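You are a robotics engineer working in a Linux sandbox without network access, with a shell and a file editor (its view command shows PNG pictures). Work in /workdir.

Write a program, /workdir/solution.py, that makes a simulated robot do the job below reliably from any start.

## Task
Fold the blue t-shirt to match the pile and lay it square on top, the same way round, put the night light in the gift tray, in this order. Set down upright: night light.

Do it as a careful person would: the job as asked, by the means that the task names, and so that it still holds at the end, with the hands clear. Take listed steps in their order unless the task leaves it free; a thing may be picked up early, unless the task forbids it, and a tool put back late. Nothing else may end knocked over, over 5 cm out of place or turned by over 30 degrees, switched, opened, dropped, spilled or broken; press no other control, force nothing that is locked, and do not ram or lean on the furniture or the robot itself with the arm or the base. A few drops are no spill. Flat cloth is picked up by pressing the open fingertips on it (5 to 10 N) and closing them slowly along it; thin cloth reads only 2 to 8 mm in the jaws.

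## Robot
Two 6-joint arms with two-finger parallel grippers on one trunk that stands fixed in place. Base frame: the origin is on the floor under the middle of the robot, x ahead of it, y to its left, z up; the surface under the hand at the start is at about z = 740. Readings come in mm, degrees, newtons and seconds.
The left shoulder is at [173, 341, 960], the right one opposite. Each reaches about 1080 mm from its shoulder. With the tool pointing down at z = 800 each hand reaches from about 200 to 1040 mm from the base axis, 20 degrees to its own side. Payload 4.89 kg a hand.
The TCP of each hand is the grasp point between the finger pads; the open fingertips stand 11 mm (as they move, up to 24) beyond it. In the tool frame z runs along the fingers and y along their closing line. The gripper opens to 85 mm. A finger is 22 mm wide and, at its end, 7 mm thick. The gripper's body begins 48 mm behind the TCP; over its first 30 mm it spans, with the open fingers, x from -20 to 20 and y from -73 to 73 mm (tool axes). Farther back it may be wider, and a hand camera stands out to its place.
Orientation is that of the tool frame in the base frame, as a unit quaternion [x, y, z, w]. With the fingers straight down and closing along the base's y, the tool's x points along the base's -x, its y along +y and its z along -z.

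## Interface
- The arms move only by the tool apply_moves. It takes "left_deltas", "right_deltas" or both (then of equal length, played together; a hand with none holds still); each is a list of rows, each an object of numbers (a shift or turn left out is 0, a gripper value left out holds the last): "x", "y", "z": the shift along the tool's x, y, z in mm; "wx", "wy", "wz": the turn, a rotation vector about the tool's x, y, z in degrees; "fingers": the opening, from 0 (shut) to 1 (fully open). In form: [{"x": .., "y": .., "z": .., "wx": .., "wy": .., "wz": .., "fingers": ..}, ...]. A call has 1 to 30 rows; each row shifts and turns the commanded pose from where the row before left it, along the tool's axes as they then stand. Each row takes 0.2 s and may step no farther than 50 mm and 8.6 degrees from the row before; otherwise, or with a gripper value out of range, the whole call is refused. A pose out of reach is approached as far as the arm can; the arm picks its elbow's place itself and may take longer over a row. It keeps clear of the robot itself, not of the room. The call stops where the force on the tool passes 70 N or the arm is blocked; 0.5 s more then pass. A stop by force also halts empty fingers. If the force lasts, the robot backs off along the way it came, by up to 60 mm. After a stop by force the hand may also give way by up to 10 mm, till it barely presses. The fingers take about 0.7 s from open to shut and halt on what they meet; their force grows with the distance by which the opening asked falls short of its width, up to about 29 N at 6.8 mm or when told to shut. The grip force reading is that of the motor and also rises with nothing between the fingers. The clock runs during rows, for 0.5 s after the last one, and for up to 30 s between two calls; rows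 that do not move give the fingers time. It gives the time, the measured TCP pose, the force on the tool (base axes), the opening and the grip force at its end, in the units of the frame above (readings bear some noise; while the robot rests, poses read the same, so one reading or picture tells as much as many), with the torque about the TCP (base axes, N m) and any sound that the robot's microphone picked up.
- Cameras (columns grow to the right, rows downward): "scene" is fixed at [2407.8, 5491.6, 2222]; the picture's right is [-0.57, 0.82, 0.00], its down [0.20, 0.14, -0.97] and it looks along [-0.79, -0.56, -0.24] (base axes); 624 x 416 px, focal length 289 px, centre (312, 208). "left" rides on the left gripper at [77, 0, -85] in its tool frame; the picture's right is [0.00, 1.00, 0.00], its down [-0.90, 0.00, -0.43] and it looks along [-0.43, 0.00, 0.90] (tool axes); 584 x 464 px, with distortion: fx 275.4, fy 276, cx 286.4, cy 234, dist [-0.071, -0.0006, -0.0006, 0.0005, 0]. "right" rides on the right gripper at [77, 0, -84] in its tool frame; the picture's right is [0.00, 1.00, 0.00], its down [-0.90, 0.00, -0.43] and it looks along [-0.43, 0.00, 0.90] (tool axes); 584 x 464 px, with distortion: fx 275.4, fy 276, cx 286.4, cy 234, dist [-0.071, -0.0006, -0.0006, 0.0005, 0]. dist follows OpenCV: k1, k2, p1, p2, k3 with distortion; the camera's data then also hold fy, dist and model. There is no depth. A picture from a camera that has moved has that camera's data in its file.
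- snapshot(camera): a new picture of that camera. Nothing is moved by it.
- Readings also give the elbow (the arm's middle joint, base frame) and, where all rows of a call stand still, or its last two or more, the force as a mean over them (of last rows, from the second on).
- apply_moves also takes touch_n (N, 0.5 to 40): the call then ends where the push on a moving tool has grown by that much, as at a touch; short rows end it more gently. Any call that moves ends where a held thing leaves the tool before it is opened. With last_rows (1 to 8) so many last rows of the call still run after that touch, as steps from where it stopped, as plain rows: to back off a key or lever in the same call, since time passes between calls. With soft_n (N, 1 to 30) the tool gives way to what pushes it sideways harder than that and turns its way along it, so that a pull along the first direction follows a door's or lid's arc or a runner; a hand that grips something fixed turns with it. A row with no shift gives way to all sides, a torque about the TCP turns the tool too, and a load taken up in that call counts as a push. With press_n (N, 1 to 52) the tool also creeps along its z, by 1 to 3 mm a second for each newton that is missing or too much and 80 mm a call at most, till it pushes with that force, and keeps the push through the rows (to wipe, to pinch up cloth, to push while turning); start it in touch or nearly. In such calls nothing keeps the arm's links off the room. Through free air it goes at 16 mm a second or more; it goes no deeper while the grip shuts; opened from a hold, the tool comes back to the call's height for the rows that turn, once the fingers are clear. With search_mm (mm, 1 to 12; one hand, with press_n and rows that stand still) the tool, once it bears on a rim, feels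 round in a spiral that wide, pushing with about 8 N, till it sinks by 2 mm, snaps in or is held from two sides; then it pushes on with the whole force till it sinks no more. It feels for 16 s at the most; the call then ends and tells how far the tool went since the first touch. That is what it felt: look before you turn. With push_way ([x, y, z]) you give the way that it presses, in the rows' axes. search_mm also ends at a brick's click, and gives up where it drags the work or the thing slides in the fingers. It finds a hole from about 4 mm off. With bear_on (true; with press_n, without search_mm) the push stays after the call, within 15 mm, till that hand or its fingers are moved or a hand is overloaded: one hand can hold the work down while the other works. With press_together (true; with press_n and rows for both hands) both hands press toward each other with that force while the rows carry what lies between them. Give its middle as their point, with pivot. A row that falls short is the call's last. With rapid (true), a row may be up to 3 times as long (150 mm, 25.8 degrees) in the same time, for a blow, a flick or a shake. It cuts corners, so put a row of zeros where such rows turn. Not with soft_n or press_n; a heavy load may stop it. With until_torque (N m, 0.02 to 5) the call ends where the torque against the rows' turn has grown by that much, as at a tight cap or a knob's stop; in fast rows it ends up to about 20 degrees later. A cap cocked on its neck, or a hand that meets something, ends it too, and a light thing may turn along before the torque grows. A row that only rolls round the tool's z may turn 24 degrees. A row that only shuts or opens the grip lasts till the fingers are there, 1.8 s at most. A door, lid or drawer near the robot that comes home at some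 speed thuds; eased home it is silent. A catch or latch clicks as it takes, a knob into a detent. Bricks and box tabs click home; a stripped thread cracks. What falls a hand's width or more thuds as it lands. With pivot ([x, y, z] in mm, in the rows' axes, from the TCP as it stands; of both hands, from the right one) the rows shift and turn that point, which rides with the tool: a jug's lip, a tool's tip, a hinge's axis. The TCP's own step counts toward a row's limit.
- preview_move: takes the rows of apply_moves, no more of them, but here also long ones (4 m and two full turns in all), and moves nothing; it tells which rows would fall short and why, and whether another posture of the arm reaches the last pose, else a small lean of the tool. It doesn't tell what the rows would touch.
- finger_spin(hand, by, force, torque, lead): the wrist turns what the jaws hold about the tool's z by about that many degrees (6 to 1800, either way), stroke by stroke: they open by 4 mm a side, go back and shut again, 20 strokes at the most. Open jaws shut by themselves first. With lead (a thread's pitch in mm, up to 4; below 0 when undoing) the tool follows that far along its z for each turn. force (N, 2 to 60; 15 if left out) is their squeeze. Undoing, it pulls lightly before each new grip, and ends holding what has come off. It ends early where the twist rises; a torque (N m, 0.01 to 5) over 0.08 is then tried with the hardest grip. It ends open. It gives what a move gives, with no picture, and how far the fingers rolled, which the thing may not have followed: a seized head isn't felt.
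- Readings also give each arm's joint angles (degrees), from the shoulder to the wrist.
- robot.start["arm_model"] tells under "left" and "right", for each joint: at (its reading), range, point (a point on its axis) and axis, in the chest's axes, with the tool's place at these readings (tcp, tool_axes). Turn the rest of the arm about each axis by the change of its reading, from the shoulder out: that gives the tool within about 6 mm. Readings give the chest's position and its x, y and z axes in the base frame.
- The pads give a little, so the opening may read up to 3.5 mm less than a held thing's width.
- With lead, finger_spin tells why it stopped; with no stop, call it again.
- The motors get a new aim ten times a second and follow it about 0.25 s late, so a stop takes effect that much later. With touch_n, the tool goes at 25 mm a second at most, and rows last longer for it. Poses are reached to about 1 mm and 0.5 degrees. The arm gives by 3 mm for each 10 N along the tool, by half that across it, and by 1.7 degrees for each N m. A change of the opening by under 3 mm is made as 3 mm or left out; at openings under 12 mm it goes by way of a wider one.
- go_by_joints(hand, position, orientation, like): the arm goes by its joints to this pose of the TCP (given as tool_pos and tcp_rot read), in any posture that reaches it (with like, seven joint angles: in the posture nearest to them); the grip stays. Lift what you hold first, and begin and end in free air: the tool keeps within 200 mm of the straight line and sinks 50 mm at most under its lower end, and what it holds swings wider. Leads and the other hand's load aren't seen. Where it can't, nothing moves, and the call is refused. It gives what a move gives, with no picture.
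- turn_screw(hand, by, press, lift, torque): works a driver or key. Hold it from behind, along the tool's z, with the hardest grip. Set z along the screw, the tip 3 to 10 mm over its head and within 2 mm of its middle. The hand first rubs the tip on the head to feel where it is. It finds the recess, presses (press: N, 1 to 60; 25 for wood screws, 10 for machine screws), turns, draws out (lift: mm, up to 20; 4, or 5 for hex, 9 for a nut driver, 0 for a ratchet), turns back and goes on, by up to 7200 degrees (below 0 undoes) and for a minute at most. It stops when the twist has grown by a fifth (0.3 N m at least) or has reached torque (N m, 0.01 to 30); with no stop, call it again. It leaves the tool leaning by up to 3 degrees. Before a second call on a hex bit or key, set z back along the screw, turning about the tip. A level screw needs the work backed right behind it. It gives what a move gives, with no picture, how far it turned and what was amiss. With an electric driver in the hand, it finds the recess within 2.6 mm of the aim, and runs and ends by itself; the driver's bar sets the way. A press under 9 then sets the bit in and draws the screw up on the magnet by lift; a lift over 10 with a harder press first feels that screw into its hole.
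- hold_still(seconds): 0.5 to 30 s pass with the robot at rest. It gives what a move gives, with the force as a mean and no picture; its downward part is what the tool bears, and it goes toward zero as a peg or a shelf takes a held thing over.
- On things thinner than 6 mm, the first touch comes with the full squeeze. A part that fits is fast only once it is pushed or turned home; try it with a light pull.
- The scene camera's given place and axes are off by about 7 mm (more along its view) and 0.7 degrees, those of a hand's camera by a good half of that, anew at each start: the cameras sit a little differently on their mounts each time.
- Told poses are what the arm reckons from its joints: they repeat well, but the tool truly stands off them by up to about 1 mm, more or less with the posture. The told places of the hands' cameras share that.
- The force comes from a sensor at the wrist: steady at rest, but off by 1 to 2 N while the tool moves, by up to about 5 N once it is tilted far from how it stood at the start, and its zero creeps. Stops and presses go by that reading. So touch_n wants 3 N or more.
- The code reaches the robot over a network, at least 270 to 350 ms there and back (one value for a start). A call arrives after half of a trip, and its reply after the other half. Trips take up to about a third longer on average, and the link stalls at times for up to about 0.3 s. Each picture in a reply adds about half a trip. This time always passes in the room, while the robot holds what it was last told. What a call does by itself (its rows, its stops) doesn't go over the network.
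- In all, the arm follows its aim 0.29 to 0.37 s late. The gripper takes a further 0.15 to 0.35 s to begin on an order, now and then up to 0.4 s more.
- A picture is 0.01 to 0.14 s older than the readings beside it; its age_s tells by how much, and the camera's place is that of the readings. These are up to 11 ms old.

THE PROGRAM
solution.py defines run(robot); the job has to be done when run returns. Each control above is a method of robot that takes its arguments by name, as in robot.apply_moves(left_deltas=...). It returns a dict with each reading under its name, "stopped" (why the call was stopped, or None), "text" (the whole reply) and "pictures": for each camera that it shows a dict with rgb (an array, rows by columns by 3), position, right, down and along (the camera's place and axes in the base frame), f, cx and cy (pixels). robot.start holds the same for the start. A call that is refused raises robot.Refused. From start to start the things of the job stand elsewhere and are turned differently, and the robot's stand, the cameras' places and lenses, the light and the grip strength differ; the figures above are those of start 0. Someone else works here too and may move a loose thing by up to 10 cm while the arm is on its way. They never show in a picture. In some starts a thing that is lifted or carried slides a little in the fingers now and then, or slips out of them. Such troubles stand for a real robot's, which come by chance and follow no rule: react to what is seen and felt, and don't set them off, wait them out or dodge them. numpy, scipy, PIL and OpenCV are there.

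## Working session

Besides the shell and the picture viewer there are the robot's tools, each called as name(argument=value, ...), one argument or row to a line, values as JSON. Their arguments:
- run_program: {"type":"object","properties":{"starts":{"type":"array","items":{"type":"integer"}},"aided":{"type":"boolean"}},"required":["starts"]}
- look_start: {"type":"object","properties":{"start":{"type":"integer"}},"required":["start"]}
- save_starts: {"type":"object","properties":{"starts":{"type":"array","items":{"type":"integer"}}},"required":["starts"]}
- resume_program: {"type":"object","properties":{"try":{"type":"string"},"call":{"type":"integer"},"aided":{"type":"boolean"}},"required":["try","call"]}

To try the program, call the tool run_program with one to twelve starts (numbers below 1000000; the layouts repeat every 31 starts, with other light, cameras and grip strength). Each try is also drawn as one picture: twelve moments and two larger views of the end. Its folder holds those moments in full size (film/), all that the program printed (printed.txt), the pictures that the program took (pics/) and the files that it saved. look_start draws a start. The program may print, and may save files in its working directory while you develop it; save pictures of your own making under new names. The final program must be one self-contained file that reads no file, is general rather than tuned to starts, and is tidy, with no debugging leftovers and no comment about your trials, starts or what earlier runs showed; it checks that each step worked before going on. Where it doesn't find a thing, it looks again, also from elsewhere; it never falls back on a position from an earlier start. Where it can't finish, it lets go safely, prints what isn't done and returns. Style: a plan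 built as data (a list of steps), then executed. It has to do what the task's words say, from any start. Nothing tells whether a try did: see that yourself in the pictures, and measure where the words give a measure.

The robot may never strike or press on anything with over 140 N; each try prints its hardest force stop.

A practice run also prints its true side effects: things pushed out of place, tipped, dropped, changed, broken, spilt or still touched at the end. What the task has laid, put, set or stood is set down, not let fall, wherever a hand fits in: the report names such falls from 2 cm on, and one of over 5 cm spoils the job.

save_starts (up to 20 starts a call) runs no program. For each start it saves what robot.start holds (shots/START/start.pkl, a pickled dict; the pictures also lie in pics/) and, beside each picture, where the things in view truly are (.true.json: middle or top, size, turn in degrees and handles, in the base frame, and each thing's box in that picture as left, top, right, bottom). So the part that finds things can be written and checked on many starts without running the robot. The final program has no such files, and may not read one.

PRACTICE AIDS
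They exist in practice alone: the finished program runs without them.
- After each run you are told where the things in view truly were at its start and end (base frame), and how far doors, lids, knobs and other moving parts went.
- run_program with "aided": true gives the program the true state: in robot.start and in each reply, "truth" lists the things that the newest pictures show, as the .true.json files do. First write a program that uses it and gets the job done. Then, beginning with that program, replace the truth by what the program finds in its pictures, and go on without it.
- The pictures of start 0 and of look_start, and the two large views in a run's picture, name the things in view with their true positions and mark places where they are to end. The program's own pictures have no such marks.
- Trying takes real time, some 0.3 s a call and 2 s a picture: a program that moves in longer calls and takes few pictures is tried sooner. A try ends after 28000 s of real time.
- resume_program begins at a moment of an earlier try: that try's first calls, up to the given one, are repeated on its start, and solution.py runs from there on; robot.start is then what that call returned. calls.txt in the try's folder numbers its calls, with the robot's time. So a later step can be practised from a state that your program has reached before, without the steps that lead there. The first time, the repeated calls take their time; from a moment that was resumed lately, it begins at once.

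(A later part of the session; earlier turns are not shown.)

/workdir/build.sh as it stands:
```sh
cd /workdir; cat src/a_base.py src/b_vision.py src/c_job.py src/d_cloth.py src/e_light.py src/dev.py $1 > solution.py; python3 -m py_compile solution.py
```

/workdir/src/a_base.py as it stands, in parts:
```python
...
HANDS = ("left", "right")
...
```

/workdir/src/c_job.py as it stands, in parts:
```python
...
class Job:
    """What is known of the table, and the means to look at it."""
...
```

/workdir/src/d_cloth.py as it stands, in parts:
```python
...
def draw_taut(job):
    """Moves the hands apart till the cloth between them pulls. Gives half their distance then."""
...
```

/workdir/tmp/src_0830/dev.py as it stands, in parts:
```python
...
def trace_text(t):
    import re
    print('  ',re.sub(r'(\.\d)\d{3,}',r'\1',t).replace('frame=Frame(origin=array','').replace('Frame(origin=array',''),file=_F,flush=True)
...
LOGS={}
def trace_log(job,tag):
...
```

run_program(
  starts=[16,17,18,19,20,94,96,98,100,103,105,106],
  aided=false,
)

```text
start 16: the program ran to its end; ended at 399 s after 188 calls; force stops 0; side effects: none; picture: runs/034_start16/film.png
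truly, at the start (base frame, mm): blue t-shirt middle [723.0, -1.0, 742.0], its own corners (two of the hem, then the upper outer ends) [[461.0, -180.0, 742.0], [466.0, 184.0, 742.0], [853.0, 272.0, 743.0], [846.0, -277.0, 743.0]], the middle of its top edge [947.0, -4.0, 742.0], 100% lying open; night light middle [793.0, 416.0, 768.0], turned -71.0 degrees; works tray top [921.0, -425.0, 744.0], turned -61.0 degrees; folded blue t-shirt middle [589.0, -384.0, 771.0], turned -87.0 degrees; folded blue t-shirt middle [589.0, -390.0, 750.0], turned -89.0 degrees; gift tray middle [921.0, -425.0, 751.0], turned -61.0 degrees; t-shirt carton middle [1060.0, 440.0, 800.0], turned -86.0 degrees
truly, at the end (base frame, mm): blue t-shirt middle [580.0, -394.0, 792.0], its own corners (two of the hem, then the upper outer ends) [[697.0, -354.0, 791.0], [706.0, -428.0, 795.0], [566.0, -361.0, 786.0], [588.0, -438.0, 798.0]], the middle of its top edge [693.0, -388.0, 787.0], 28% lying open; night light middle [920.0, -424.0, 772.0], turned -72.0 degrees; works tray top [921.0, -425.0, 744.0], turned -61.0 degrees; folded blue t-shirt middle [589.0, -384.0, 771.0], turned -87.0 degrees; folded blue t-shirt middle [589.0, -390.0, 750.0], turned -89.0 degrees
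Done.

start 17: the program ran to its end; ended at 403 s after 201 calls; force stops 0; side effects: none; picture: runs/034_start17/film.png
truly, at the start (base frame, mm): blue t-shirt middle [730.0, 116.0, 742.0], its own corners (two of the hem, then the upper outer ends) [[474.0, -71.0, 742.0], [467.0, 293.0, 742.0], [852.0, 393.0, 743.0], [862.0, -156.0, 743.0]], the middle of its top edge [954.0, 120.0, 742.0], 100% lying open; night light middle [671.0, 433.0, 768.0], turned -165.0 degrees; works tray top [886.0, -355.0, 744.0], turned -101.0 degrees; folded blue t-shirt middle [575.0, -360.0, 771.0], turned -92.0 degrees; folded blue t-shirt middle [572.0, -370.0, 750.0], turned -94.0 degrees; gift tray middle [886.0, -355.0, 751.0], turned -101.0 degrees
truly, at the end (base frame, mm): blue t-shirt middle [565.0, -353.0, 792.0], its own corners (two of the hem, then the upper outer ends) [[696.0, -295.0, 795.0], [679.0, -385.0, 790.0], [538.0, -332.0, 786.0], [568.0, -408.0, 795.0]], the middle of its top edge [675.0, -358.0, 788.0], 29% lying open; night light middle [887.0, -355.0, 772.0], turned -164.0 degrees; works tray top [886.0, -355.0, 744.0], turned -101.0 degrees; folded blue t-shirt middle [575.0, -360.0, 771.0], turned -92.0 degrees; folded blue t-shirt middle [572.0, -370.0, 750.0], turned -94.0 degrees
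Done.

start 18: the program ran to its end; ended at 416 s after 196 calls; force stops 0; side effects: none; picture: runs/034_start18/film.png
truly, at the start (base frame, mm): blue t-shirt middle [722.0, 17.0, 742.0], its own corners (two of the hem, then the upper outer ends) [[474.0, -180.0, 742.0], [452.0, 184.0, 742.0], [832.0, 299.0, 743.0], [865.0, -249.0, 743.0]], the middle of its top edge [946.0, 31.0, 742.0], 100% lying open; night light middle [724.0, 392.0, 768.0], turned 164.0 degrees; works tray top [907.0, -409.0, 744.0], turned -98.0 degrees; folded blue t-shirt middle [595.0, -433.0, 771.0], turned -93.0 degrees; folded blue t-shirt middle [592.0, -445.0, 750.0], turned -96.0 degrees
truly, at the end (base frame, mm): blue t-shirt middle [585.0, -428.0, 792.0], its own corners (two of the hem, then the upper outer ends) [[710.0, -395.0, 799.0], [706.0, -477.0, 792.0], [572.0, -401.0, 786.0], [563.0, -464.0, 791.0]], the middle of its top edge [699.0, -431.0, 787.0], 28% lying open; night light middle [906.0, -410.0, 772.0], turned 163.0 degrees; works tray top [907.0, -409.0, 744.0], turned -98.0 degrees; folded blue t-shirt middle [595.0, -433.0, 771.0], turned -93.0 degrees; folded blue t-shirt middle [592.0, -445.0, 750.0], turned -96.0 degrees
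Done.

start 19: the program ran to its end; ended at 480 s after 221 calls; force stops 0; side effects: none; picture: runs/034_start19/film.png
truly, at the start (base frame, mm): blue t-shirt middle [711.0, 90.0, 742.0], its own corners (two of the hem, then the upper outer ends) [[477.0, -124.0, 742.0], [430.0, 238.0, 742.0], [802.0, 378.0, 743.0], [872.0, -166.0, 743.0]], the middle of its top edge [933.0, 118.0, 742.0], 100% lying open; night light middle [678.0, 423.0, 768.0], turned 15.0 degrees; works tray top [902.0, -339.0, 744.0], turned -67.0 degrees; folded blue t-shirt middle [592.0, -393.0, 771.0], turned -81.0 degrees; folded blue t-shirt middle [595.0, -395.0, 750.0], turned -84.0 degrees
truly, at the end (base frame, mm): blue t-shirt middle [583.0, -395.0, 792.0], its own corners (two of the hem, then the upper outer ends) [[701.0, -335.0, 792.0], [711.0, -430.0, 795.0], [568.0, -365.0, 786.0], [571.0, -418.0, 790.0]], the middle of its top edge [693.0, -387.0, 787.0], 29% lying open; night light middle [902.0, -339.0, 772.0], turned 14.0 degrees; works tray top [902.0, -339.0, 744.0], turned -67.0 degrees; folded blue t-shirt middle [593.0, -393.0, 771.0], turned -81.0 degrees; folded blue t-shirt middle [595.0, -395.0, 750.0], turned -84.0 degrees
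fold the right side in: the left hand lost its hold
Done.

start 20: the program ran to its end; ended at 407 s after 198 calls; force stops 0; side effects: none; picture: runs/034_start20/film.png
truly, at the start (base frame, mm): blue t-shirt middle [757.0, 14.0, 742.0], its own corners (two of the hem, then the upper outer ends) [[505.0, -178.0, 742.0], [490.0, 186.0, 742.0], [873.0, 293.0, 743.0], [895.0, -255.0, 743.0]], the middle of its top edge [981.0, 23.0, 742.0], 100% lying open; night light middle [595.0, 361.0, 768.0], turned 47.0 degrees; works tray top [930.0, -404.0, 744.0], turned -71.0 degrees; folded blue t-shirt middle [619.0, -425.0, 771.0], turned -91.0 degrees; folded blue t-shirt middle [617.0, -434.0, 750.0], turned -94.0 degrees; gift tray middle [930.0, -404.0, 751.0], turned -71.0 degrees
truly, at the end (base frame, mm): blue t-shirt middle [607.0, -431.0, 793.0], its own corners (two of the hem, then the upper outer ends) [[736.0, -392.0, 792.0], [727.0, -475.0, 793.0], [593.0, -403.0, 787.0], [592.0, -470.0, 791.0]], the middle of its top edge [712.0, -432.0, 788.0], 29% lying open; night light middle [929.0, -406.0, 772.0], turned 41.0 degrees; works tray top [930.0, -404.0, 744.0], turned -71.0 degrees; folded blue t-shirt middle [619.0, -425.0, 771.0], turned -91.0 degrees; folded blue t-shirt middle [617.0, -434.0, 750.0], turned -94.0 degrees
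Done.

start 94: the program ran to its end; ended at 403 s after 195 calls; force stops 0; side effects: none; picture: runs/034_start94/film.png
truly, at the start (base frame, mm): blue t-shirt middle [787.0, -47.0, 742.0], its own corners (two of the hem, then the upper outer ends) [[531.0, -235.0, 742.0], [524.0, 130.0, 742.0], [908.0, 230.0, 743.0], [920.0, -319.0, 743.0]], the middle of its top edge [1011.0, -42.0, 742.0], 100% lying open; night light middle [810.0, 433.0, 768.0], turned 26.0 degrees; works tray top [937.0, -509.0, 744.0], turned -96.0 degrees; folded blue t-shirt middle [641.0, -539.0, 771.0], turned -92.0 degrees; folded blue t-shirt middle [639.0, -550.0, 750.0], turned -94.0 degrees
truly, at the end (base frame, mm): blue t-shirt middle [637.0, -554.0, 793.0], its own corners (two of the hem, then the upper outer ends) [[766.0, -513.0, 785.0], [754.0, -597.0, 792.0], [617.0, -524.0, 786.0], [623.0, -585.0, 790.0]], the middle of its top edge [746.0, -557.0, 788.0], 27% lying open; night light middle [937.0, -509.0, 772.0], turned 26.0 degrees; works tray top [937.0, -509.0, 744.0], turned -96.0 degrees; folded blue t-shirt middle [641.0, -540.0, 771.0], turned -92.0 degrees; folded blue t-shirt middle [639.0, -550.0, 750.0], turned -94.0 degrees
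Done.

start 96: the program ran to its end; ended at 443 s after 207 calls; force stops 0; side effects: none; picture: runs/034_start96/film.png
truly, at the start (base frame, mm): blue t-shirt middle [750.0, 48.0, 742.0], its own corners (two of the hem, then the upper outer ends) [[482.0, -121.0, 742.0], [500.0, 243.0, 742.0], [890.0, 316.0, 743.0], [863.0, -232.0, 743.0]], the middle of its top edge [974.0, 37.0, 742.0], 100% lying open; night light middle [707.0, 368.0, 768.0], turned 87.0 degrees; works tray top [910.0, -342.0, 744.0], turned -80.0 degrees; folded blue t-shirt middle [637.0, -393.0, 771.0], turned -101.0 degrees; folded blue t-shirt middle [633.0, -406.0, 750.0], turned -104.0 degrees; gift tray middle [910.0, -342.0, 751.0], turned -80.0 degrees
truly, at the end (base frame, mm): blue t-shirt middle [628.0, -400.0, 793.0], its own corners (two of the hem, then the upper outer ends) [[758.0, -369.0, 795.0], [740.0, -460.0, 792.0], [614.0, -367.0, 786.0], [610.0, -428.0, 790.0]], the middle of its top edge [739.0, -421.0, 789.0], 28% lying open; night light middle [910.0, -341.0, 772.0], turned 86.0 degrees; works tray top [910.0, -342.0, 744.0], turned -80.0 degrees; folded blue t-shirt middle [637.0, -393.0, 771.0], turned -101.0 degrees; folded blue t-shirt middle [633.0, -406.0, 750.0], turned -104.0 degrees
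Done.

start 98: the program ran to its end; ended at 412 s after 197 calls; force stops 0; side effects: none; picture: runs/034_start98/film.png
truly, at the start (base frame, mm): blue t-shirt middle [811.0, -106.0, 742.0], its own corners (two of the hem, then the upper outer ends) [[543.0, -276.0, 742.0], [560.0, 88.0, 742.0], [950.0, 163.0, 743.0], [925.0, -386.0, 743.0]], the middle of its top edge [1035.0, -116.0, 742.0], 100% lying open; night light middle [704.0, 344.0, 768.0], turned 112.0 degrees; works tray top [915.0, -491.0, 744.0], turned -104.0 degrees; folded blue t-shirt middle [669.0, -496.0, 771.0], turned -85.0 degrees; folded blue t-shirt middle [671.0, -501.0, 750.0], turned -87.0 degrees
truly, at the end (base frame, mm): blue t-shirt middle [657.0, -501.0, 792.0], its own corners (two of the hem, then the upper outer ends) [[774.0, -451.0, 795.0], [782.0, -536.0, 792.0], [658.0, -466.0, 786.0], [655.0, -539.0, 794.0]], the middle of its top edge [775.0, -493.0, 790.0], 28% lying open; night light middle [914.0, -490.0, 772.0], turned 111.0 degrees; works tray top [915.0, -491.0, 744.0], turned -104.0 degrees; folded blue t-shirt middle [669.0, -496.0, 771.0], turned -85.0 degrees; folded blue t-shirt middle [671.0, -501.0, 750.0], turned -87.0 degrees
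Done.

start 100: the program ran to its end; ended at 361 s after 167 calls; force stops 0; side effects: none; picture: runs/034_start100/film.png
truly, at the start (base frame, mm): blue t-shirt middle [679.0, 41.0, 742.0], its own corners (two of the hem, then the upper outer ends) [[430.0, -156.0, 742.0], [409.0, 208.0, 742.0], [790.0, 323.0, 743.0], [821.0, -225.0, 743.0]], the middle of its top edge [903.0, 54.0, 742.0], 100% lying open; night light middle [782.0, 382.0, 768.0], turned -63.0 degrees; works tray top [892.0, -349.0, 744.0], turned -95.0 degrees; folded blue t-shirt middle [600.0, -375.0, 771.0], turned -88.0 degrees; folded blue t-shirt middle [598.0, -383.0, 750.0], turned -91.0 degrees; gift tray middle [892.0, -349.0, 751.0], turned -95.0 degrees
truly, at the end (base frame, mm): blue t-shirt middle [807.0, 130.0, 769.0], its own corners (two of the hem, then the upper outer ends) [[779.0, 74.0, 800.0], [838.0, 32.0, 744.0], [849.0, 119.0, 745.0], [832.0, 91.0, 762.0]], the middle of its top edge [757.0, 82.0, 788.0], 16% lying open; works tray top [892.0, -349.0, 744.0], turned -95.0 degrees; folded blue t-shirt middle [600.0, -375.0, 771.0], turned -88.0 degrees; folded blue t-shirt middle [598.0, -383.0, 750.0], turned -91.0 degrees
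lay the shirt on the pile: the right hand lost its hold
lay the shirt on the pile: the shirt is not where it was
lay the shirt on the pile: the shirt is not where it was
lay the shirt on the pile: the shirt is not where it was
Not done: lay the shirt on the pile (the shirt is not where it was); smooth the shirt; bring the night light within reach; stand the night light in the tray

start 103: the program ran to its end; ended at 391 s after 192 calls; force stops 0; side effects: none; picture: runs/034_start103/film.png
truly, at the start (base frame, mm): blue t-shirt middle [729.0, -74.0, 742.0], its own corners (two of the hem, then the upper outer ends) [[476.0, -266.0, 742.0], [463.0, 98.0, 742.0], [845.0, 205.0, 743.0], [866.0, -343.0, 743.0]], the middle of its top edge [953.0, -65.0, 742.0], 100% lying open; night light middle [829.0, 359.0, 768.0], turned -75.0 degrees; works tray top [940.0, -431.0, 744.0], turned -76.0 degrees; folded blue t-shirt middle [638.0, -433.0, 771.0], turned -80.0 degrees; folded blue t-shirt middle [640.0, -435.0, 750.0], turned -83.0 degrees; gift tray middle [940.0, -431.0, 751.0], turned -76.0 degrees
truly, at the end (base frame, mm): blue t-shirt middle [623.0, -436.0, 792.0], its own corners (two of the hem, then the upper outer ends) [[740.0, -358.0, 793.0], [742.0, -453.0, 791.0], [597.0, -430.0, 787.0], [631.0, -478.0, 790.0]], the middle of its top edge [729.0, -410.0, 788.0], 29% lying open; night light middle [941.0, -430.0, 772.0], turned -76.0 degrees; works tray top [940.0, -431.0, 744.0], turned -76.0 degrees; folded blue t-shirt middle [638.0, -433.0, 771.0], turned -80.0 degrees; folded blue t-shirt middle [640.0, -435.0, 750.0], turned -83.0 degrees
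Done.

start 105: the program ran to its end; ended at 342 s after 169 calls; force stops 0; side effects: none; picture: runs/034_start105/film.png
truly, at the start (base frame, mm): blue t-shirt middle [790.0, -120.0, 742.0], its own corners (two of the hem, then the upper outer ends) [[538.0, -312.0, 742.0], [523.0, 52.0, 742.0], [906.0, 160.0, 743.0], [928.0, -389.0, 743.0]], the middle of its top edge [1014.0, -111.0, 742.0], 100% lying open; works tray top [881.0, -533.0, 744.0], turned -71.0 degrees; folded blue t-shirt middle [615.0, -566.0, 771.0], turned -90.0 degrees; folded blue t-shirt middle [613.0, -575.0, 750.0], turned -92.0 degrees
truly, at the end (base frame, mm): blue t-shirt middle [606.0, -583.0, 794.0], its own corners (two of the hem, then the upper outer ends) [[732.0, -544.0, 789.0], [730.0, -625.0, 793.0], [579.0, -569.0, 786.0], [595.0, -618.0, 790.0]], the middle of its top edge [713.0, -580.0, 791.0], 28% lying open; night light middle [919.0, 305.0, 768.0], turned -77.0 degrees; works tray top [881.0, -533.0, 744.0], turned -71.0 degrees; folded blue t-shirt middle [615.0, -566.0, 771.0], turned -90.0 degrees; folded blue t-shirt middle [613.0, -575.0, 750.0], turned -92.0 degrees
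lay the shirt on the pile: the left hand lost its hold
lay the shirt on the pile: the folded shirt is not to be seen
lay the shirt on the pile: the folded shirt is not to be seen
lay the shirt on the pile: the folded shirt is not to be seen
Not done: lay the shirt on the pile (the folded shirt is not to be seen); smooth the shirt; bring the night light within reach; stand the night light in the tray

start 106: the program ran to its end; ended at 434 s after 208 calls; force stops 0; side effects: none; picture: runs/034_start106/film.png
truly, at the start (base frame, mm): blue t-shirt middle [730.0, -19.0, 742.0], its own corners (two of the hem, then the upper outer ends) [[482.0, -217.0, 742.0], [460.0, 148.0, 743.0], [836.0, 260.0, 746.0], [873.0, -285.0, 743.0]], the middle of its top edge [953.0, -5.0, 742.0], 100% lying open; night light middle [854.0, 271.0, 768.0], turned 152.0 degrees; works tray top [880.0, -491.0, 744.0], turned -70.0 degrees; folded blue t-shirt middle [639.0, -472.0, 771.0], turned -94.0 degrees; folded blue t-shirt middle [636.0, -484.0, 750.0], turned -97.0 degrees; gift tray middle [880.0, -491.0, 751.0], turned -70.0 degrees
truly, at the end (base frame, mm): blue t-shirt middle [623.0, -481.0, 792.0], its own corners (two of the hem, then the upper outer ends) [[751.0, -440.0, 791.0], [733.0, -525.0, 793.0], [606.0, -451.0, 786.0], [609.0, -513.0, 790.0]], the middle of its top edge [734.0, -491.0, 788.0], 28% lying open; night light middle [881.0, -489.0, 772.0], turned 153.0 degrees; works tray top [880.0, -491.0, 744.0], turned -70.0 degrees; folded blue t-shirt middle [639.0, -472.0, 771.0], turned -94.0 degrees; folded blue t-shirt middle [636.0, -484.0, 750.0], turned -97.0 degrees
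Done.
```

View /workdir/runs/034_start100/film.png

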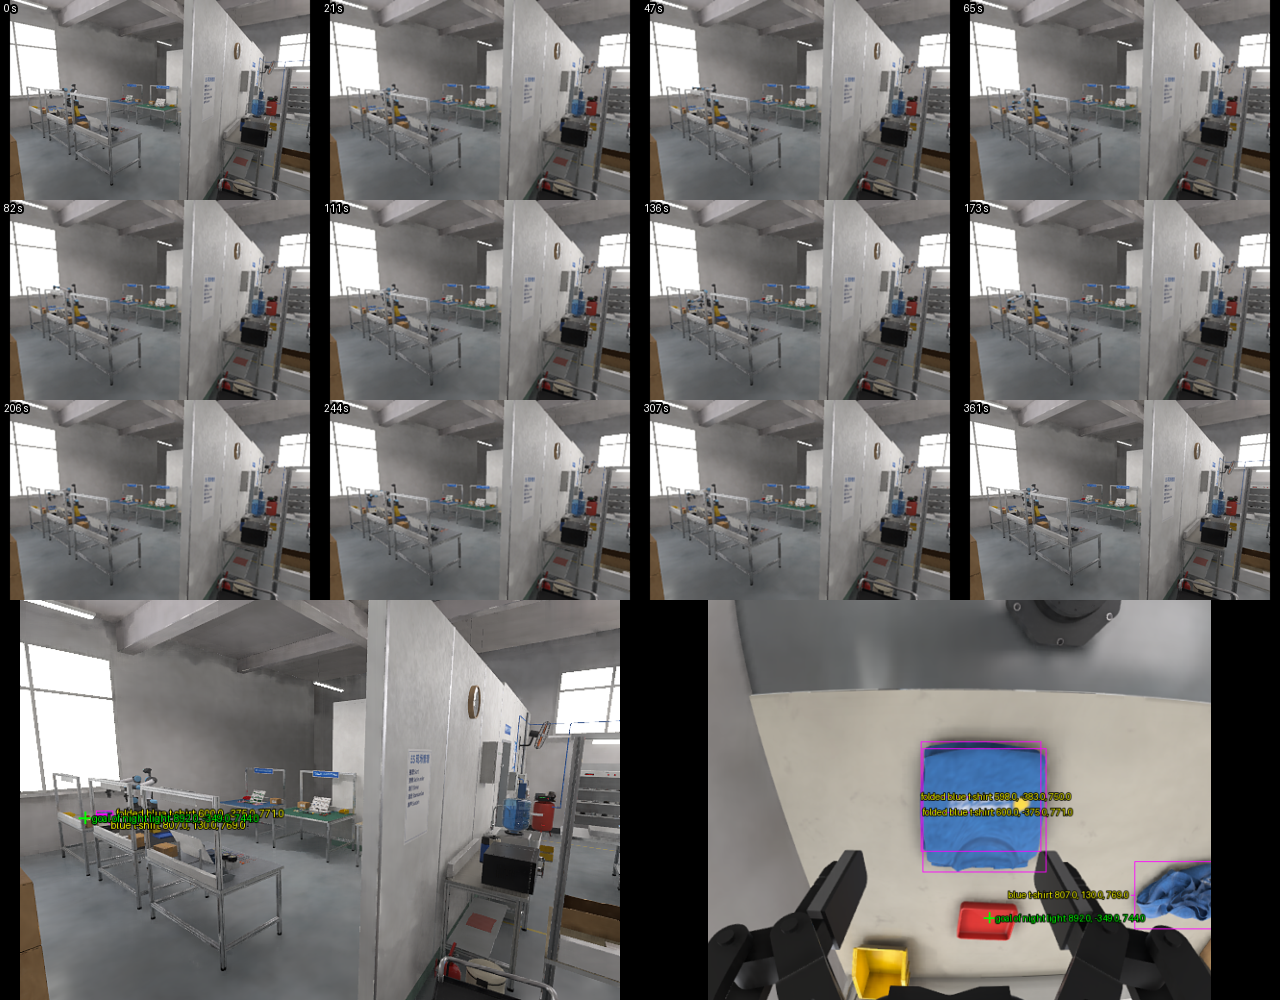

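```bash
cd /workdir; ls runs/034_start100; cut -c1-260 runs/034_start100/calls.txt | sed -n 95,135p
```

```text
calls.txt
film
film.png
pics
printed.txt
solution.py
95 200.6 s apply_moves
96 202.3 s apply_moves
97 205.7 s apply_moves
98 206.0 s snapshot
99 209.6 s apply_moves
100 211.1 s apply_moves
101 211.5 s snapshot
102 214.2 s apply_moves
103 214.5 s snapshot
104 217.8 s apply_moves
105 221.2 s apply_moves
106 221.5 s snapshot
107 224.9 s apply_moves
108 230.3 s apply_moves
109 230.6 s snapshot
110 231.1 s snapshot
111 233.6 s apply_moves
112 236.6 s apply_moves
113 239.7 s apply_moves
114 241.4 s apply_moves
115 244.3 s apply_moves
116 247.3 s apply_moves
117 254.3 s apply_moves
118 259.1 s apply_moves
119 260.8 s apply_moves
120 262.5 s apply_moves
121 264.0 s apply_moves
122 267.6 s apply_moves
123 269.1 s apply_moves
124 269.4 s snapshot
125 271.5 s apply_moves
126 271.8 s snapshot
127 274.4 s apply_moves
128 277.5 s apply_moves
129 277.9 s snapshot
130 281.5 s apply_moves
131 286.8 s apply_moves
132 287.1 s snapshot
133 287.7 s snapshot
134 289.6 s apply_moves
135 291.1 s apply_moves
```

```bash
cd /workdir; cat x7.py; echo ------; cat x6.py; echo -----; cat off.py | head -40; cut -c1-100 runs/034_start105/calls.txt | sed -n 108,150p; cat runs/034_start105/printed.txt; grep -h "taut" runs/032_*/trace.txt | head -60
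```

```text
def run(robot):
    job=Job(robot); arms=job.arms
    job.mounts={k:np.array(v) for k,v in zip(HANDS,MOUNTS)}
    job.pile=Box(Frame(np.array(PILE+[775.]),0),240,217); F=job.pile.frame
    arms.move({'left':[reaching_pose('left',F.point(40,84,90),180)]})
    for u in (60,66,72,78,84,90,96):
        tip=F.point(u,84,21); d=heading(tip-SHOULDER['left']); lean,need=least_lean('left',tip,pointing_down(0),d)
        r=robot.preview_move(left_deltas=[row_between(arms.pose('left'),(tip,side_grip('left',lean,180,d)))])
        trace_text(f"{u} {lean} {need:.0f} {r['text'][:250]}")
    arms.park()
    smooth(job)
    check_pile(job); side_views(job,job.pile.frame.origin)
MOUNTS=[[0.3, 0.6, 0.4, 2.7, 0.4, 2.9],[0 , 0.2, 0.4, 2.2, 2.4, -3.4]]; PILE=[613 , -567.8]
------
STATES={
 (577,-360):({'left':[0,0.3,0.1,6.3,0.2,4],'right':[0.1,0.5,0.2,1.9,-2.4,2]},[752.9,33,754],175.6),
}
PHOTOS=HANDS
LOGCAMS=('left','right','scene')
def run(robot):
    job=Job(robot)
    job.mounts={k:np.array(v) for k,v in zip(HANDS,MOUNTS)}
    job.pile=Box(Frame(np.array(PILE+[775.]),0),239,217)
    job.pack=Box(Frame(np.array([748,38.,754]),180),240,200)
    try:
        lay_on_pile(job); check_pile(job); side_views(job,job.pile.frame.origin)
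    except Trouble as t: print(t)
    print(job.flaws)
MOUNTS=[[0.2,0.5,0.5,0.3,0.1,-1.1],[0.6,0.1,0,2.5,-4.1,11.7]]; PILE=[635.5,-393.5]
-----
import glob,json,sys
import viz
exec(open('src/a_base.py').read()+open('src/b_vision.py').read()+open('src/c_job.py').read()+open('src/dev.py').read())
def views_of(run,mounts=None):
    fs=[f for f in sorted(glob.glob(f'runs/{run}/pics/*.png')) if '/000_' not in f and 'scene' not in f]
    out=[]
    for f in fs:
        h='left' if 'left' in f else 'right'
        out.append(View(h,viz.load(f),np.zeros(6) if mounts is None else mounts[h]))
    return out
def truth(s):
    T=[]
    for c in ('left','right','scene'):
        T+=json.load(open(f'shots/{s}/pics/000_{c}.true.json'))['things']
    return T
108 232.5 s snapshot
109 233.1 s snapshot
110 234.9 s apply_moves
111 237.9 s apply_moves
112 241.2 s apply_moves
113 243.0 s apply_moves
114 246.1 s apply_moves
115 248.3 s apply_moves
116 252.6 s apply_moves
117 252.9 s snapshot
118 258.4 s apply_moves
119 261.4 s apply_moves
120 263.5 s apply_moves
121 265.1 s apply_moves
122 266.7 s apply_moves
123 268.3 s apply_moves
124 274.0 s apply_moves
125 275.6 s apply_moves
126 276.0 s snapshot
127 278.0 s apply_moves
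128 278.4 s snapshot
129 282.5 s apply_moves
130 282.8 s snapshot
131 284.7 s apply_moves
132 285.0 s snapshot
133 287.4 s apply_moves
134 287.8 s snapshot
135 290.8 s apply_moves
136 291.1 s snapshot
137 292.7 s apply_moves
138 293.9 s apply_moves
139 296.8 s apply_moves
140 298.8 s apply_moves
141 299.1 s snapshot
142 301.2 s apply_moves
143 301.5 s snapshot
144 305.4 s apply_moves
145 305.8 s snapshot
146 307.5 s apply_moves
147 307.9 s snapshot
148 310.1 s apply_moves
149 310.4 s snapshot
150 313.4 s apply_moves
lay the shirt on the pile: the left hand lost its hold
lay the shirt on the pile: the folded shirt is not to be seen
lay the shirt on the pile: the folded shirt is not to be seen
lay the shirt on the pile: the folded shirt is not to be seen
Not done: lay the shirt on the pile (the folded shirt is not to be seen); smooth the shirt; bring the night light within reach; stand the night light in the tray
 228.9 r 926 shift<draw_taut        | L [ 783.   40. 1012.] F[ 1. -1. -0.] w6.5 g6 | R [ 802. -129. 1012.] F[-2.  1. -0.] w7.6 g10 {'touch_n': 3} stopped in row 10 (right hand): the force on the tool changed by as much as was asked; the commanded pose now lies on the row's line, as far along as the tool got
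   taut 151 170
   taut hem [-19  41  37] [-12 -32  24] sleeves [ 19  19 -81] [  4 -60 -70] neck [-46  -9  13]
 245.4 r1156 shift<draw_taut        | L [ 703. -452.  813.] F[ 3. -2. -2.] w4.9 g23 | R [ 700. -626.  808.] F[-1.  3.  1.] w7.6 g10 {'touch_n': 3} stopped in row 6 (right hand): the force on the tool changed by as much as was asked; the commanded pose now lies on the row's line, as far along as the tool got
   taut 169 174
 251.8 r 977 shift<draw_taut        | L [ 804.  118. 1015.] F[ 1. -2. -2.] w6.9 g26 | R [ 782.  -37. 1015.] F[-2.  3. -1.] w6.9 g10 {'touch_n': 3} stopped in row 8 (left hand): the force on the tool changed by as much as was asked; the commanded pose now lies on the row's line, as far along as the tool got
   taut 141 156
   taut hem [11 22 33] [-20 -34  24] sleeves [  9  48 -83] [  5 -43 -78] neck [-26   0  21]
 265.2 r1166 shift<draw_taut        | L [ 660. -291.  808.] F[ 1. -4. -2.] w6.9 g26 | R [ 666. -450.  807.] F[-2.  6. -1.] w7.1 g11 {'touch_n': 3} stopped in row 6 (right hand): the force on the tool changed by as much as was asked; the commanded pose now lies on the row's line, as far along as the tool got
   taut 153 159
 229.9 r 895 shift<draw_taut        | L [ 795.   -8. 1018.] F[-0. -2. -0.] w8.0 g12 | R [ 781. -169. 1018.] F[ 1.  2. -0.] w6.8 g13 {'touch_n': 3} stopped in row 8 (right hand): the force on the tool changed by as much as was asked; the commanded pose now lies on the row's line, as far along as the tool got
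   taut 147 162
   taut hem [15 33 30] [-12 -32  24] sleeves [ 24  30 -77] [  2 -41 -78] neck [-21  -3  21]
 243.4 r1114 shift<draw_taut        | L [ 687. -339.  809.] F[ 1. -4.  0.] w8.0 g12 | R [ 716. -502.  807.] F[0. 3. 0.] w7.2 g13 {'touch_n': 3} stopped in row 6 (left hand): the force on the tool changed by as much as was asked; the commanded pose now lies on the row's line, as far along as the tool got
   taut 160 165
 227.8 r 886 shift<draw_taut        | L [ 800.  148. 1014.] F[-1. -4.  1.] w7.2 g28 | R [ 786.   -9. 1014.] F[ 0.  1. -0.] w6.7 g10 {'touch_n': 3} stopped in row 8 (right hand): the force on the tool changed by as much as was asked; the commanded pose now lies on the row's line, as far along as the tool got
   taut 143 157
   taut hem [ 7 24 31] [-19 -42  27] sleeves [ 23  44 -67] [  0 -28 -83] neck [-29   7  22]
 241.6 r1102 shift<draw_taut        | L [ 656. -271.  808.] F[-1. -5.  2.] w7.2 g28 | R [ 648. -433.  806.] F[0. 4. 0.] w6.7 g11 {'touch_n': 3} stopped in row 5 (right hand): the force on the tool changed by as much as was asked; the commanded pose now lies on the row's line, as far along as the tool got
   taut 155 162
 228.4 r 875 shift<draw_taut        | L [ 796.  108. 1019.] F[ 0. -3. -1.] w6.7 g14 | R [ 778.  -48. 1019.] F[1. 4. 2.] w6.4 g13 {'touch_n': 3} stopped in row 7 (left hand): the force on the tool changed by as much as was asked; the commanded pose now lies on the row's line, as far along as the tool got
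   taut 144 157
   taut hem [ 3 23 25] [-11 -35  20] sleeves [  9  54 -62] [  8 -47 -72] neck [-24  -4  21]
 241.6 r1100 shift<draw_taut        | L [ 625. -261.  809.] F[ 1. -5. -1.] w6.7 g15 | R [ 658. -420.  808.] F[-2.  6.  2.] w6.7 g14 {'touch_n': 3} stopped in row 6 (left hand): the force on the tool changed by as much as was asked; the commanded pose now lies on the row's line, as far along as the tool got
   taut 155 162
 230.6 r 822 shift<draw_taut        | L [ 802.  116. 1016.] F[ 1. -5. -0.] w6.8 g10 | R [ 785.  -46. 1016.] F[0. 1. 0.] w6.8 g11 {'touch_n': 3} stopped in row 8 (left hand): the force on the tool changed by as much as was asked; the commanded pose now lies on the row's line, as far along as the tool got
   taut 146 162
   taut hem [-1 19 29] [-26 -40  21] sleeves [ 18  32 -75] [  7 -46 -77] neck [-47   0  12]
 244.2 r1016 shift<draw_taut        | L [ 705. -333.  813.] F[ 1. -7.  0.] w6.8 g11 | R [ 713. -501.  810.] F[-1.  3.  1.] w7.2 g11 {'touch_n': 3} stopped in row 6 (right hand): the force on the tool changed by as much as was asked; the commanded pose now lies on the row's line, as far along as the tool got
   taut 161 168
 218.3 r 863 shift<draw_taut        | L [ 782.  -26. 1016.] F[-2. -0. -3.] w6.0 g28 | R [ 796. -187. 1016.] F[-1.  2. -1.] w6.9 g14 {'touch_n': 3} stopped in row 8 (left hand): the force on the tool changed by as much as was asked; the commanded pose now lies on the row's line, as far along as the tool got
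   taut 148 162
   taut hem [-17  42  28] [ -3 -30  29] sleeves [ 22  43 -80] [  4 -46 -80] neck [-43   4  11]
 231.6 r1127 shift<draw_taut        | L [ 629. -412.  810.] F[-2. -1. -4.] w6.0 g28 | R [ 630. -577.  806.] F[-1.  4. -1.] w6.9 g15 {'touch_n': 3} stopped in row 5 (right hand): the force on the tool changed by as much as was asked; the commanded pose now lies on the row's line, as far along as the tool got
   taut 160 165
 230.0 r 832 shift<draw_taut        | L [ 796.  131. 1019.] F[ 0. -4. -1.] w6.8 g13 | R [ 782.  -31. 1019.] F[1. 0. 0.] w6.1 g14 {'touch_n': 3} stopped in row 7 (right hand): the force on the tool changed by as much as was asked; the commanded pose now lies on the row's line, as far along as the tool got
   taut 152 162
   taut hem [-8 35 29] [-20 -33  21] sleeves [ 20  40 -88] [ 10 -46 -82] neck [-56   5   2]
 243.4 r1038 shift<draw_taut        | L [ 661. -325.  807.] F[ 0. -5.  0.] w6.8 g14 | R [ 669. -490.  808.] F[0. 1. 0.] w6.1 g14 {'touch_n': 3} stopped in row 5 (right hand): the force on the tool changed by as much as was asked; the commanded pose now lies on the row's line, as far along as the tool got
   taut 160 165
 220.9 r 889 shift<draw_taut        | L [ 794.   75. 1017.] F[-0. -1. -0.] w6.7 g10 | R [ 781.  -88. 1017.] F[1. 2. 0.] w6.7 g12 {'touch_n': 3} stopped in row 9 (left hand): the force on the tool changed by as much as was asked; the commanded pose now lies on the row's line, as far along as the tool got
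   taut 145 163
   taut hem [ 0 30 28] [-12 -32  23] sleeves [ 17  42 -81] [ -2 -45 -79] neck [-45  -8  14]
 234.4 r1104 shift<draw_taut        | L [ 651. -377.  807.] F[-0. -3.  0.] w7.2 g11 | R [ 646. -543.  809.] F[0. 4. 0.] w7.2 g12 {'touch_n': 3} stopped in row 6 (right hand): the force on the tool changed by as much as was asked; the commanded pose now lies on the row's line, as far along as the tool got
   taut 161 166
 257.1 r 955 shift<draw_taut        | L [ 797.  -47. 1016.] F[-1. -0.  0.] w6.0 g30 | R [ 782. -200. 1015.] F[-0.  3.  0.] w6.8 g14 {'touch_n': 3} stopped in row 7 (left hand): the force on the tool changed by as much as was asked; the commanded pose now lies on the row's line, as far along as the tool got
   taut 143 153
   taut hem [-4 25 28] [ -8 -27  21] sleeves [ 21  32 -90] [  5 -34 -93] neck [-46  -4   8]
 271.6 r1216 shift<draw_taut        | L [ 662. -486.  813.] F[-2. -2.  2.] w6.0 g29 | R [ 678. -642.  806.] F[-1.  5.  1.] w7.2 g16 {'touch_n': 3} stopped in row 5 (left hand): the force on the tool changed by as much as was asked; the commanded pose now lies on the row's line, as far along as the tool got
   taut 152 158
 246.5 r 915 shift<draw_taut        | L [ 806.   64. 1016.] F[-0. -3.  0.] w6.3 g19 | R [ 793.  -99. 1015.] F[0. 4. 1.] w6.7 g16 {'touch_n': 3} stopped in row 10 (left hand): the force on the tool changed by as much as was asked; the commanded pose now lies on the row's line, as far along as the tool got
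   taut 145 164
   taut hem [ 0 22 32] [-16 -36  25] sleeves [ 16  35 -84] [  4 -47 -74] neck [-45  -2  11]
 260.7 r1150 shift<draw_taut        | L [ 709. -391.  811.] F[-0. -5.  0.] w6.3 g18 | R [ 699. -557.  806.] F[0. 5. 2.] w6.7 g16 {'touch_n': 3} stopped in row 6 (right hand): the force on the tool changed by as much as was asked; the commanded pose now lies on the row's line, as far along as the tool got
   taut 160 166
 244.5 r 882 shift<draw_taut        | L [ 805.   91. 1016.] F[ 1. -5.  0.] w4.9 g25 | R [ 785.  -64. 1015.] F[-1.  3.  0.] w7.3 g9 {'touch_n': 3} stopped in row 8 (right hand): the force on the tool changed by as much as was asked; the commanded pose now lies on the row's line, as far along as the tool got
   taut 143 157
   taut hem [-3 22 34] [-11 -30  23] sleeves [  3  46 -71] [  6 -61 -76] neck [-49 -10  14]
 257.7 r1080 shift<draw_taut        | L [ 633. -319.  807.] F[ 1. -6.  0.] w4.9 g24 | R [ 630. -479.  807.] F[-1.  5.  1.] w7.7 g10 {'touch_n': 3} stopped in row 5 (right hand): the force on the tool changed by as much as was asked; the commanded pose now lies on the row's line, as far along as the tool got
   taut 155 160
```

```bash
cd /workdir; cat > x9.py <<'EOF'

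def run(robot):
    job=Job(robot); arms=job.arms
    trace_text(robot.start['text'])
    LOGS['a']=HANDS
    trace_log(job,'a')
    arms.holding=set(HANDS)
    try: draw_taut(job)
    except Trouble as t: trace_text(str(t))
    trace_text(arms.readings['text'])
    trace_log(job,'a')
EOF
bash build.sh x9.py
```

```text
(no output)
```

resume_program(
  try="034_start100",
  call=115,
  aided=true,
)

```text
start 100: the program ran to its end; ended at 249 s after 5 calls; force stops 0; side effects: works tee is still touched; picture: runs/035_start100/film.png
truly, at the start (base frame, mm): blue t-shirt middle [679.0, 41.0, 742.0], its own corners (two of the hem, then the upper outer ends) [[430.0, -156.0, 742.0], [409.0, 208.0, 742.0], [790.0, 323.0, 743.0], [821.0, -225.0, 743.0]], the middle of its top edge [903.0, 54.0, 742.0], 100% lying open; night light middle [782.0, 382.0, 768.0], turned -63.0 degrees; works tray top [892.0, -349.0, 744.0], turned -95.0 degrees; folded blue t-shirt middle [600.0, -375.0, 771.0], turned -88.0 degrees; folded blue t-shirt middle [598.0, -383.0, 750.0], turned -91.0 degrees; gift tray middle [892.0, -349.0, 751.0], turned -95.0 degrees
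truly, at the end (base frame, mm): blue t-shirt middle [799.0, 118.0, 874.0], its own corners (two of the hem, then the upper outer ends) [[784.0, 77.0, 1025.0], [782.0, -18.0, 826.0], [837.0, 99.0, 786.0], [836.0, 83.0, 863.0]], the middle of its top edge [782.0, 57.0, 956.0], 10% lying open; night light middle [776.0, 514.0, 768.0], turned -63.0 degrees; gift tray middle [892.0, -349.0, 751.0], turned -95.0 degrees; folded blue t-shirt middle [600.0, -375.0, 771.0], turned -88.0 degrees
```

```bash
cd /workdir; cat runs/035_start100/trace.txt; ls runs/035_start100/pics; cat mont.py
```

```text
   time_s: 244.3
left_tool_pos: [799.0, 125.5, 1035.4]
left_tcp_rot: [0.664, 0.663, -0.243, 0.245]
left_ft_force: [0.4, -1.0, -0.6]
left_moment: [-0.03, 0.01, -0.11]
left_grip_width: 6.4
left_grip_force: 16.1
left_joint angles: [0.3, 36.9, 0.0, 64.9, 102.3, 49.6, -89.6]
left_elbow: [315.0, 411.7, 1300.1]
right_tool_pos: [784.9, -59.3, 1035.4]
right_tcp_rot: [0.664, 0.665, 0.245, -0.24]
right_ft_force: [2.5, 0.5, 0.0]
right_moment: [0.04, 0.19, 0.2]
right_grip_width: 6.8
right_grip_force: 4.5
right_joint angles: [5.5, 37.3, 0.0, 65.4, 107.8, 50.2, 97.3]
right_elbow: [316.1, -388.1, 1298.0]
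left joints allow a turn about the tool's z of: [80.0, -260.0]
right joints allow a turn about the tool's z of: [70.0, -270.0]
chest position: [0.2, -0.2, 960.0]
chest axes: [[1.0, 0.0, -0.0], [0.0, 1.0, 0.0], [0.0, 0.0, 1.0]]
   a hem [-13  27  25] [-32 -39  17] sleeves [ 21  48 -93] [ 13 -40 -82] neck [-50  -3   5]
 248.2 r 643 shift<draw_taut        | L [ 800.  127. 1017.] F[ 1.  0. -1.] w6.4 g16 | R [ 784.  -61. 1017.] F[ 2. -0.  1.] w0.0 g16 {'touch_n': 3} stopped in row 12 (right hand): the held thing left the tool; the commanded pose is now the measured one
   the right hand lost its hold
   time_s: 248.2
left_tool_pos: [800.3, 142.2, 1035.0]
left_tcp_rot: [0.665, 0.663, -0.243, 0.242]
left_ft_force: [0.7, 0.2, -0.9]
left_moment: [0.01, 0.04, -0.1]
left_grip_width: 6.4
left_grip_force: 16.4
left_joint angles: [-1.0, 36.8, 0.0, 64.8, 100.7, 49.9, -91.4]
left_elbow: [315.1, 417.0, 1299.8]
right_tool_pos: [784.0, -75.5, 1034.7]
right_tcp_rot: [0.665, 0.664, 0.242, -0.241]
right_ft_force: [2.0, -0.1, 0.9]
right_moment: [-0.05, 0.18, 0.15]
right_grip_width: 0.0
right_grip_force: 16.0
right_joint angles: [4.3, 36.6, 0.0, 66.2, 106.6, 50.2, 95.7]
right_elbow: [312.0, -394.0, 1301.0]
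left joints allow a turn about the tool's z of: [80.0, -260.0]
right joints allow a turn about the tool's z of: [80.0, -270.0]
chest position: [0.0, -0.2, 960.0]
chest axes: [[1.0, 0.0, 0.0], [0.0, 1.0, 0.0], [-0.0, 0.0, 1.0]]
stopped in row 12 (right hand): the held thing left the tool; the commanded pose is now the measured one
   a hem [-14  45   6] [ -25  -16 -205] sleeves [  42  100 -229] [  41   71 -157] neck [-20  36 -68]
147_left.json
147_left.png
148_right.json
148_right.png
150_left.json
150_left.png
151_right.json
151_right.png
import sys, cv2, numpy as np
def mont(files, cols, out, scale=1.0, labels=None):
    ims=[cv2.imread(f) if isinstance(f,str) else f for f in files]
    h=max(i.shape[0] for i in ims); w=max(i.shape[1] for i in ims)
    rows=(len(ims)+cols-1)//cols
    M=np.zeros((rows*h,cols*w,3),np.uint8)
    for k,i in enumerate(ims):
        i=i.copy()
        lab=labels[k] if labels else (files[k][-40:] if isinstance(files[k],str) else str(k))
        cv2.putText(i,lab,(5,18),0,0.55,(0,0,255),2)
        M[k//cols*h:k//cols*h+i.shape[0],k%cols*w:k%cols*w+i.shape[1]]=i
    if scale!=1: M=cv2.resize(M,None,fx=scale,fy=scale,interpolation=cv2.INTER_AREA)
    cv2.imwrite(out,M)
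if __name__=='__main__':
    mont(sys.argv[4:],int(sys.argv[2]),sys.argv[1],float(sys.argv[3]))
```

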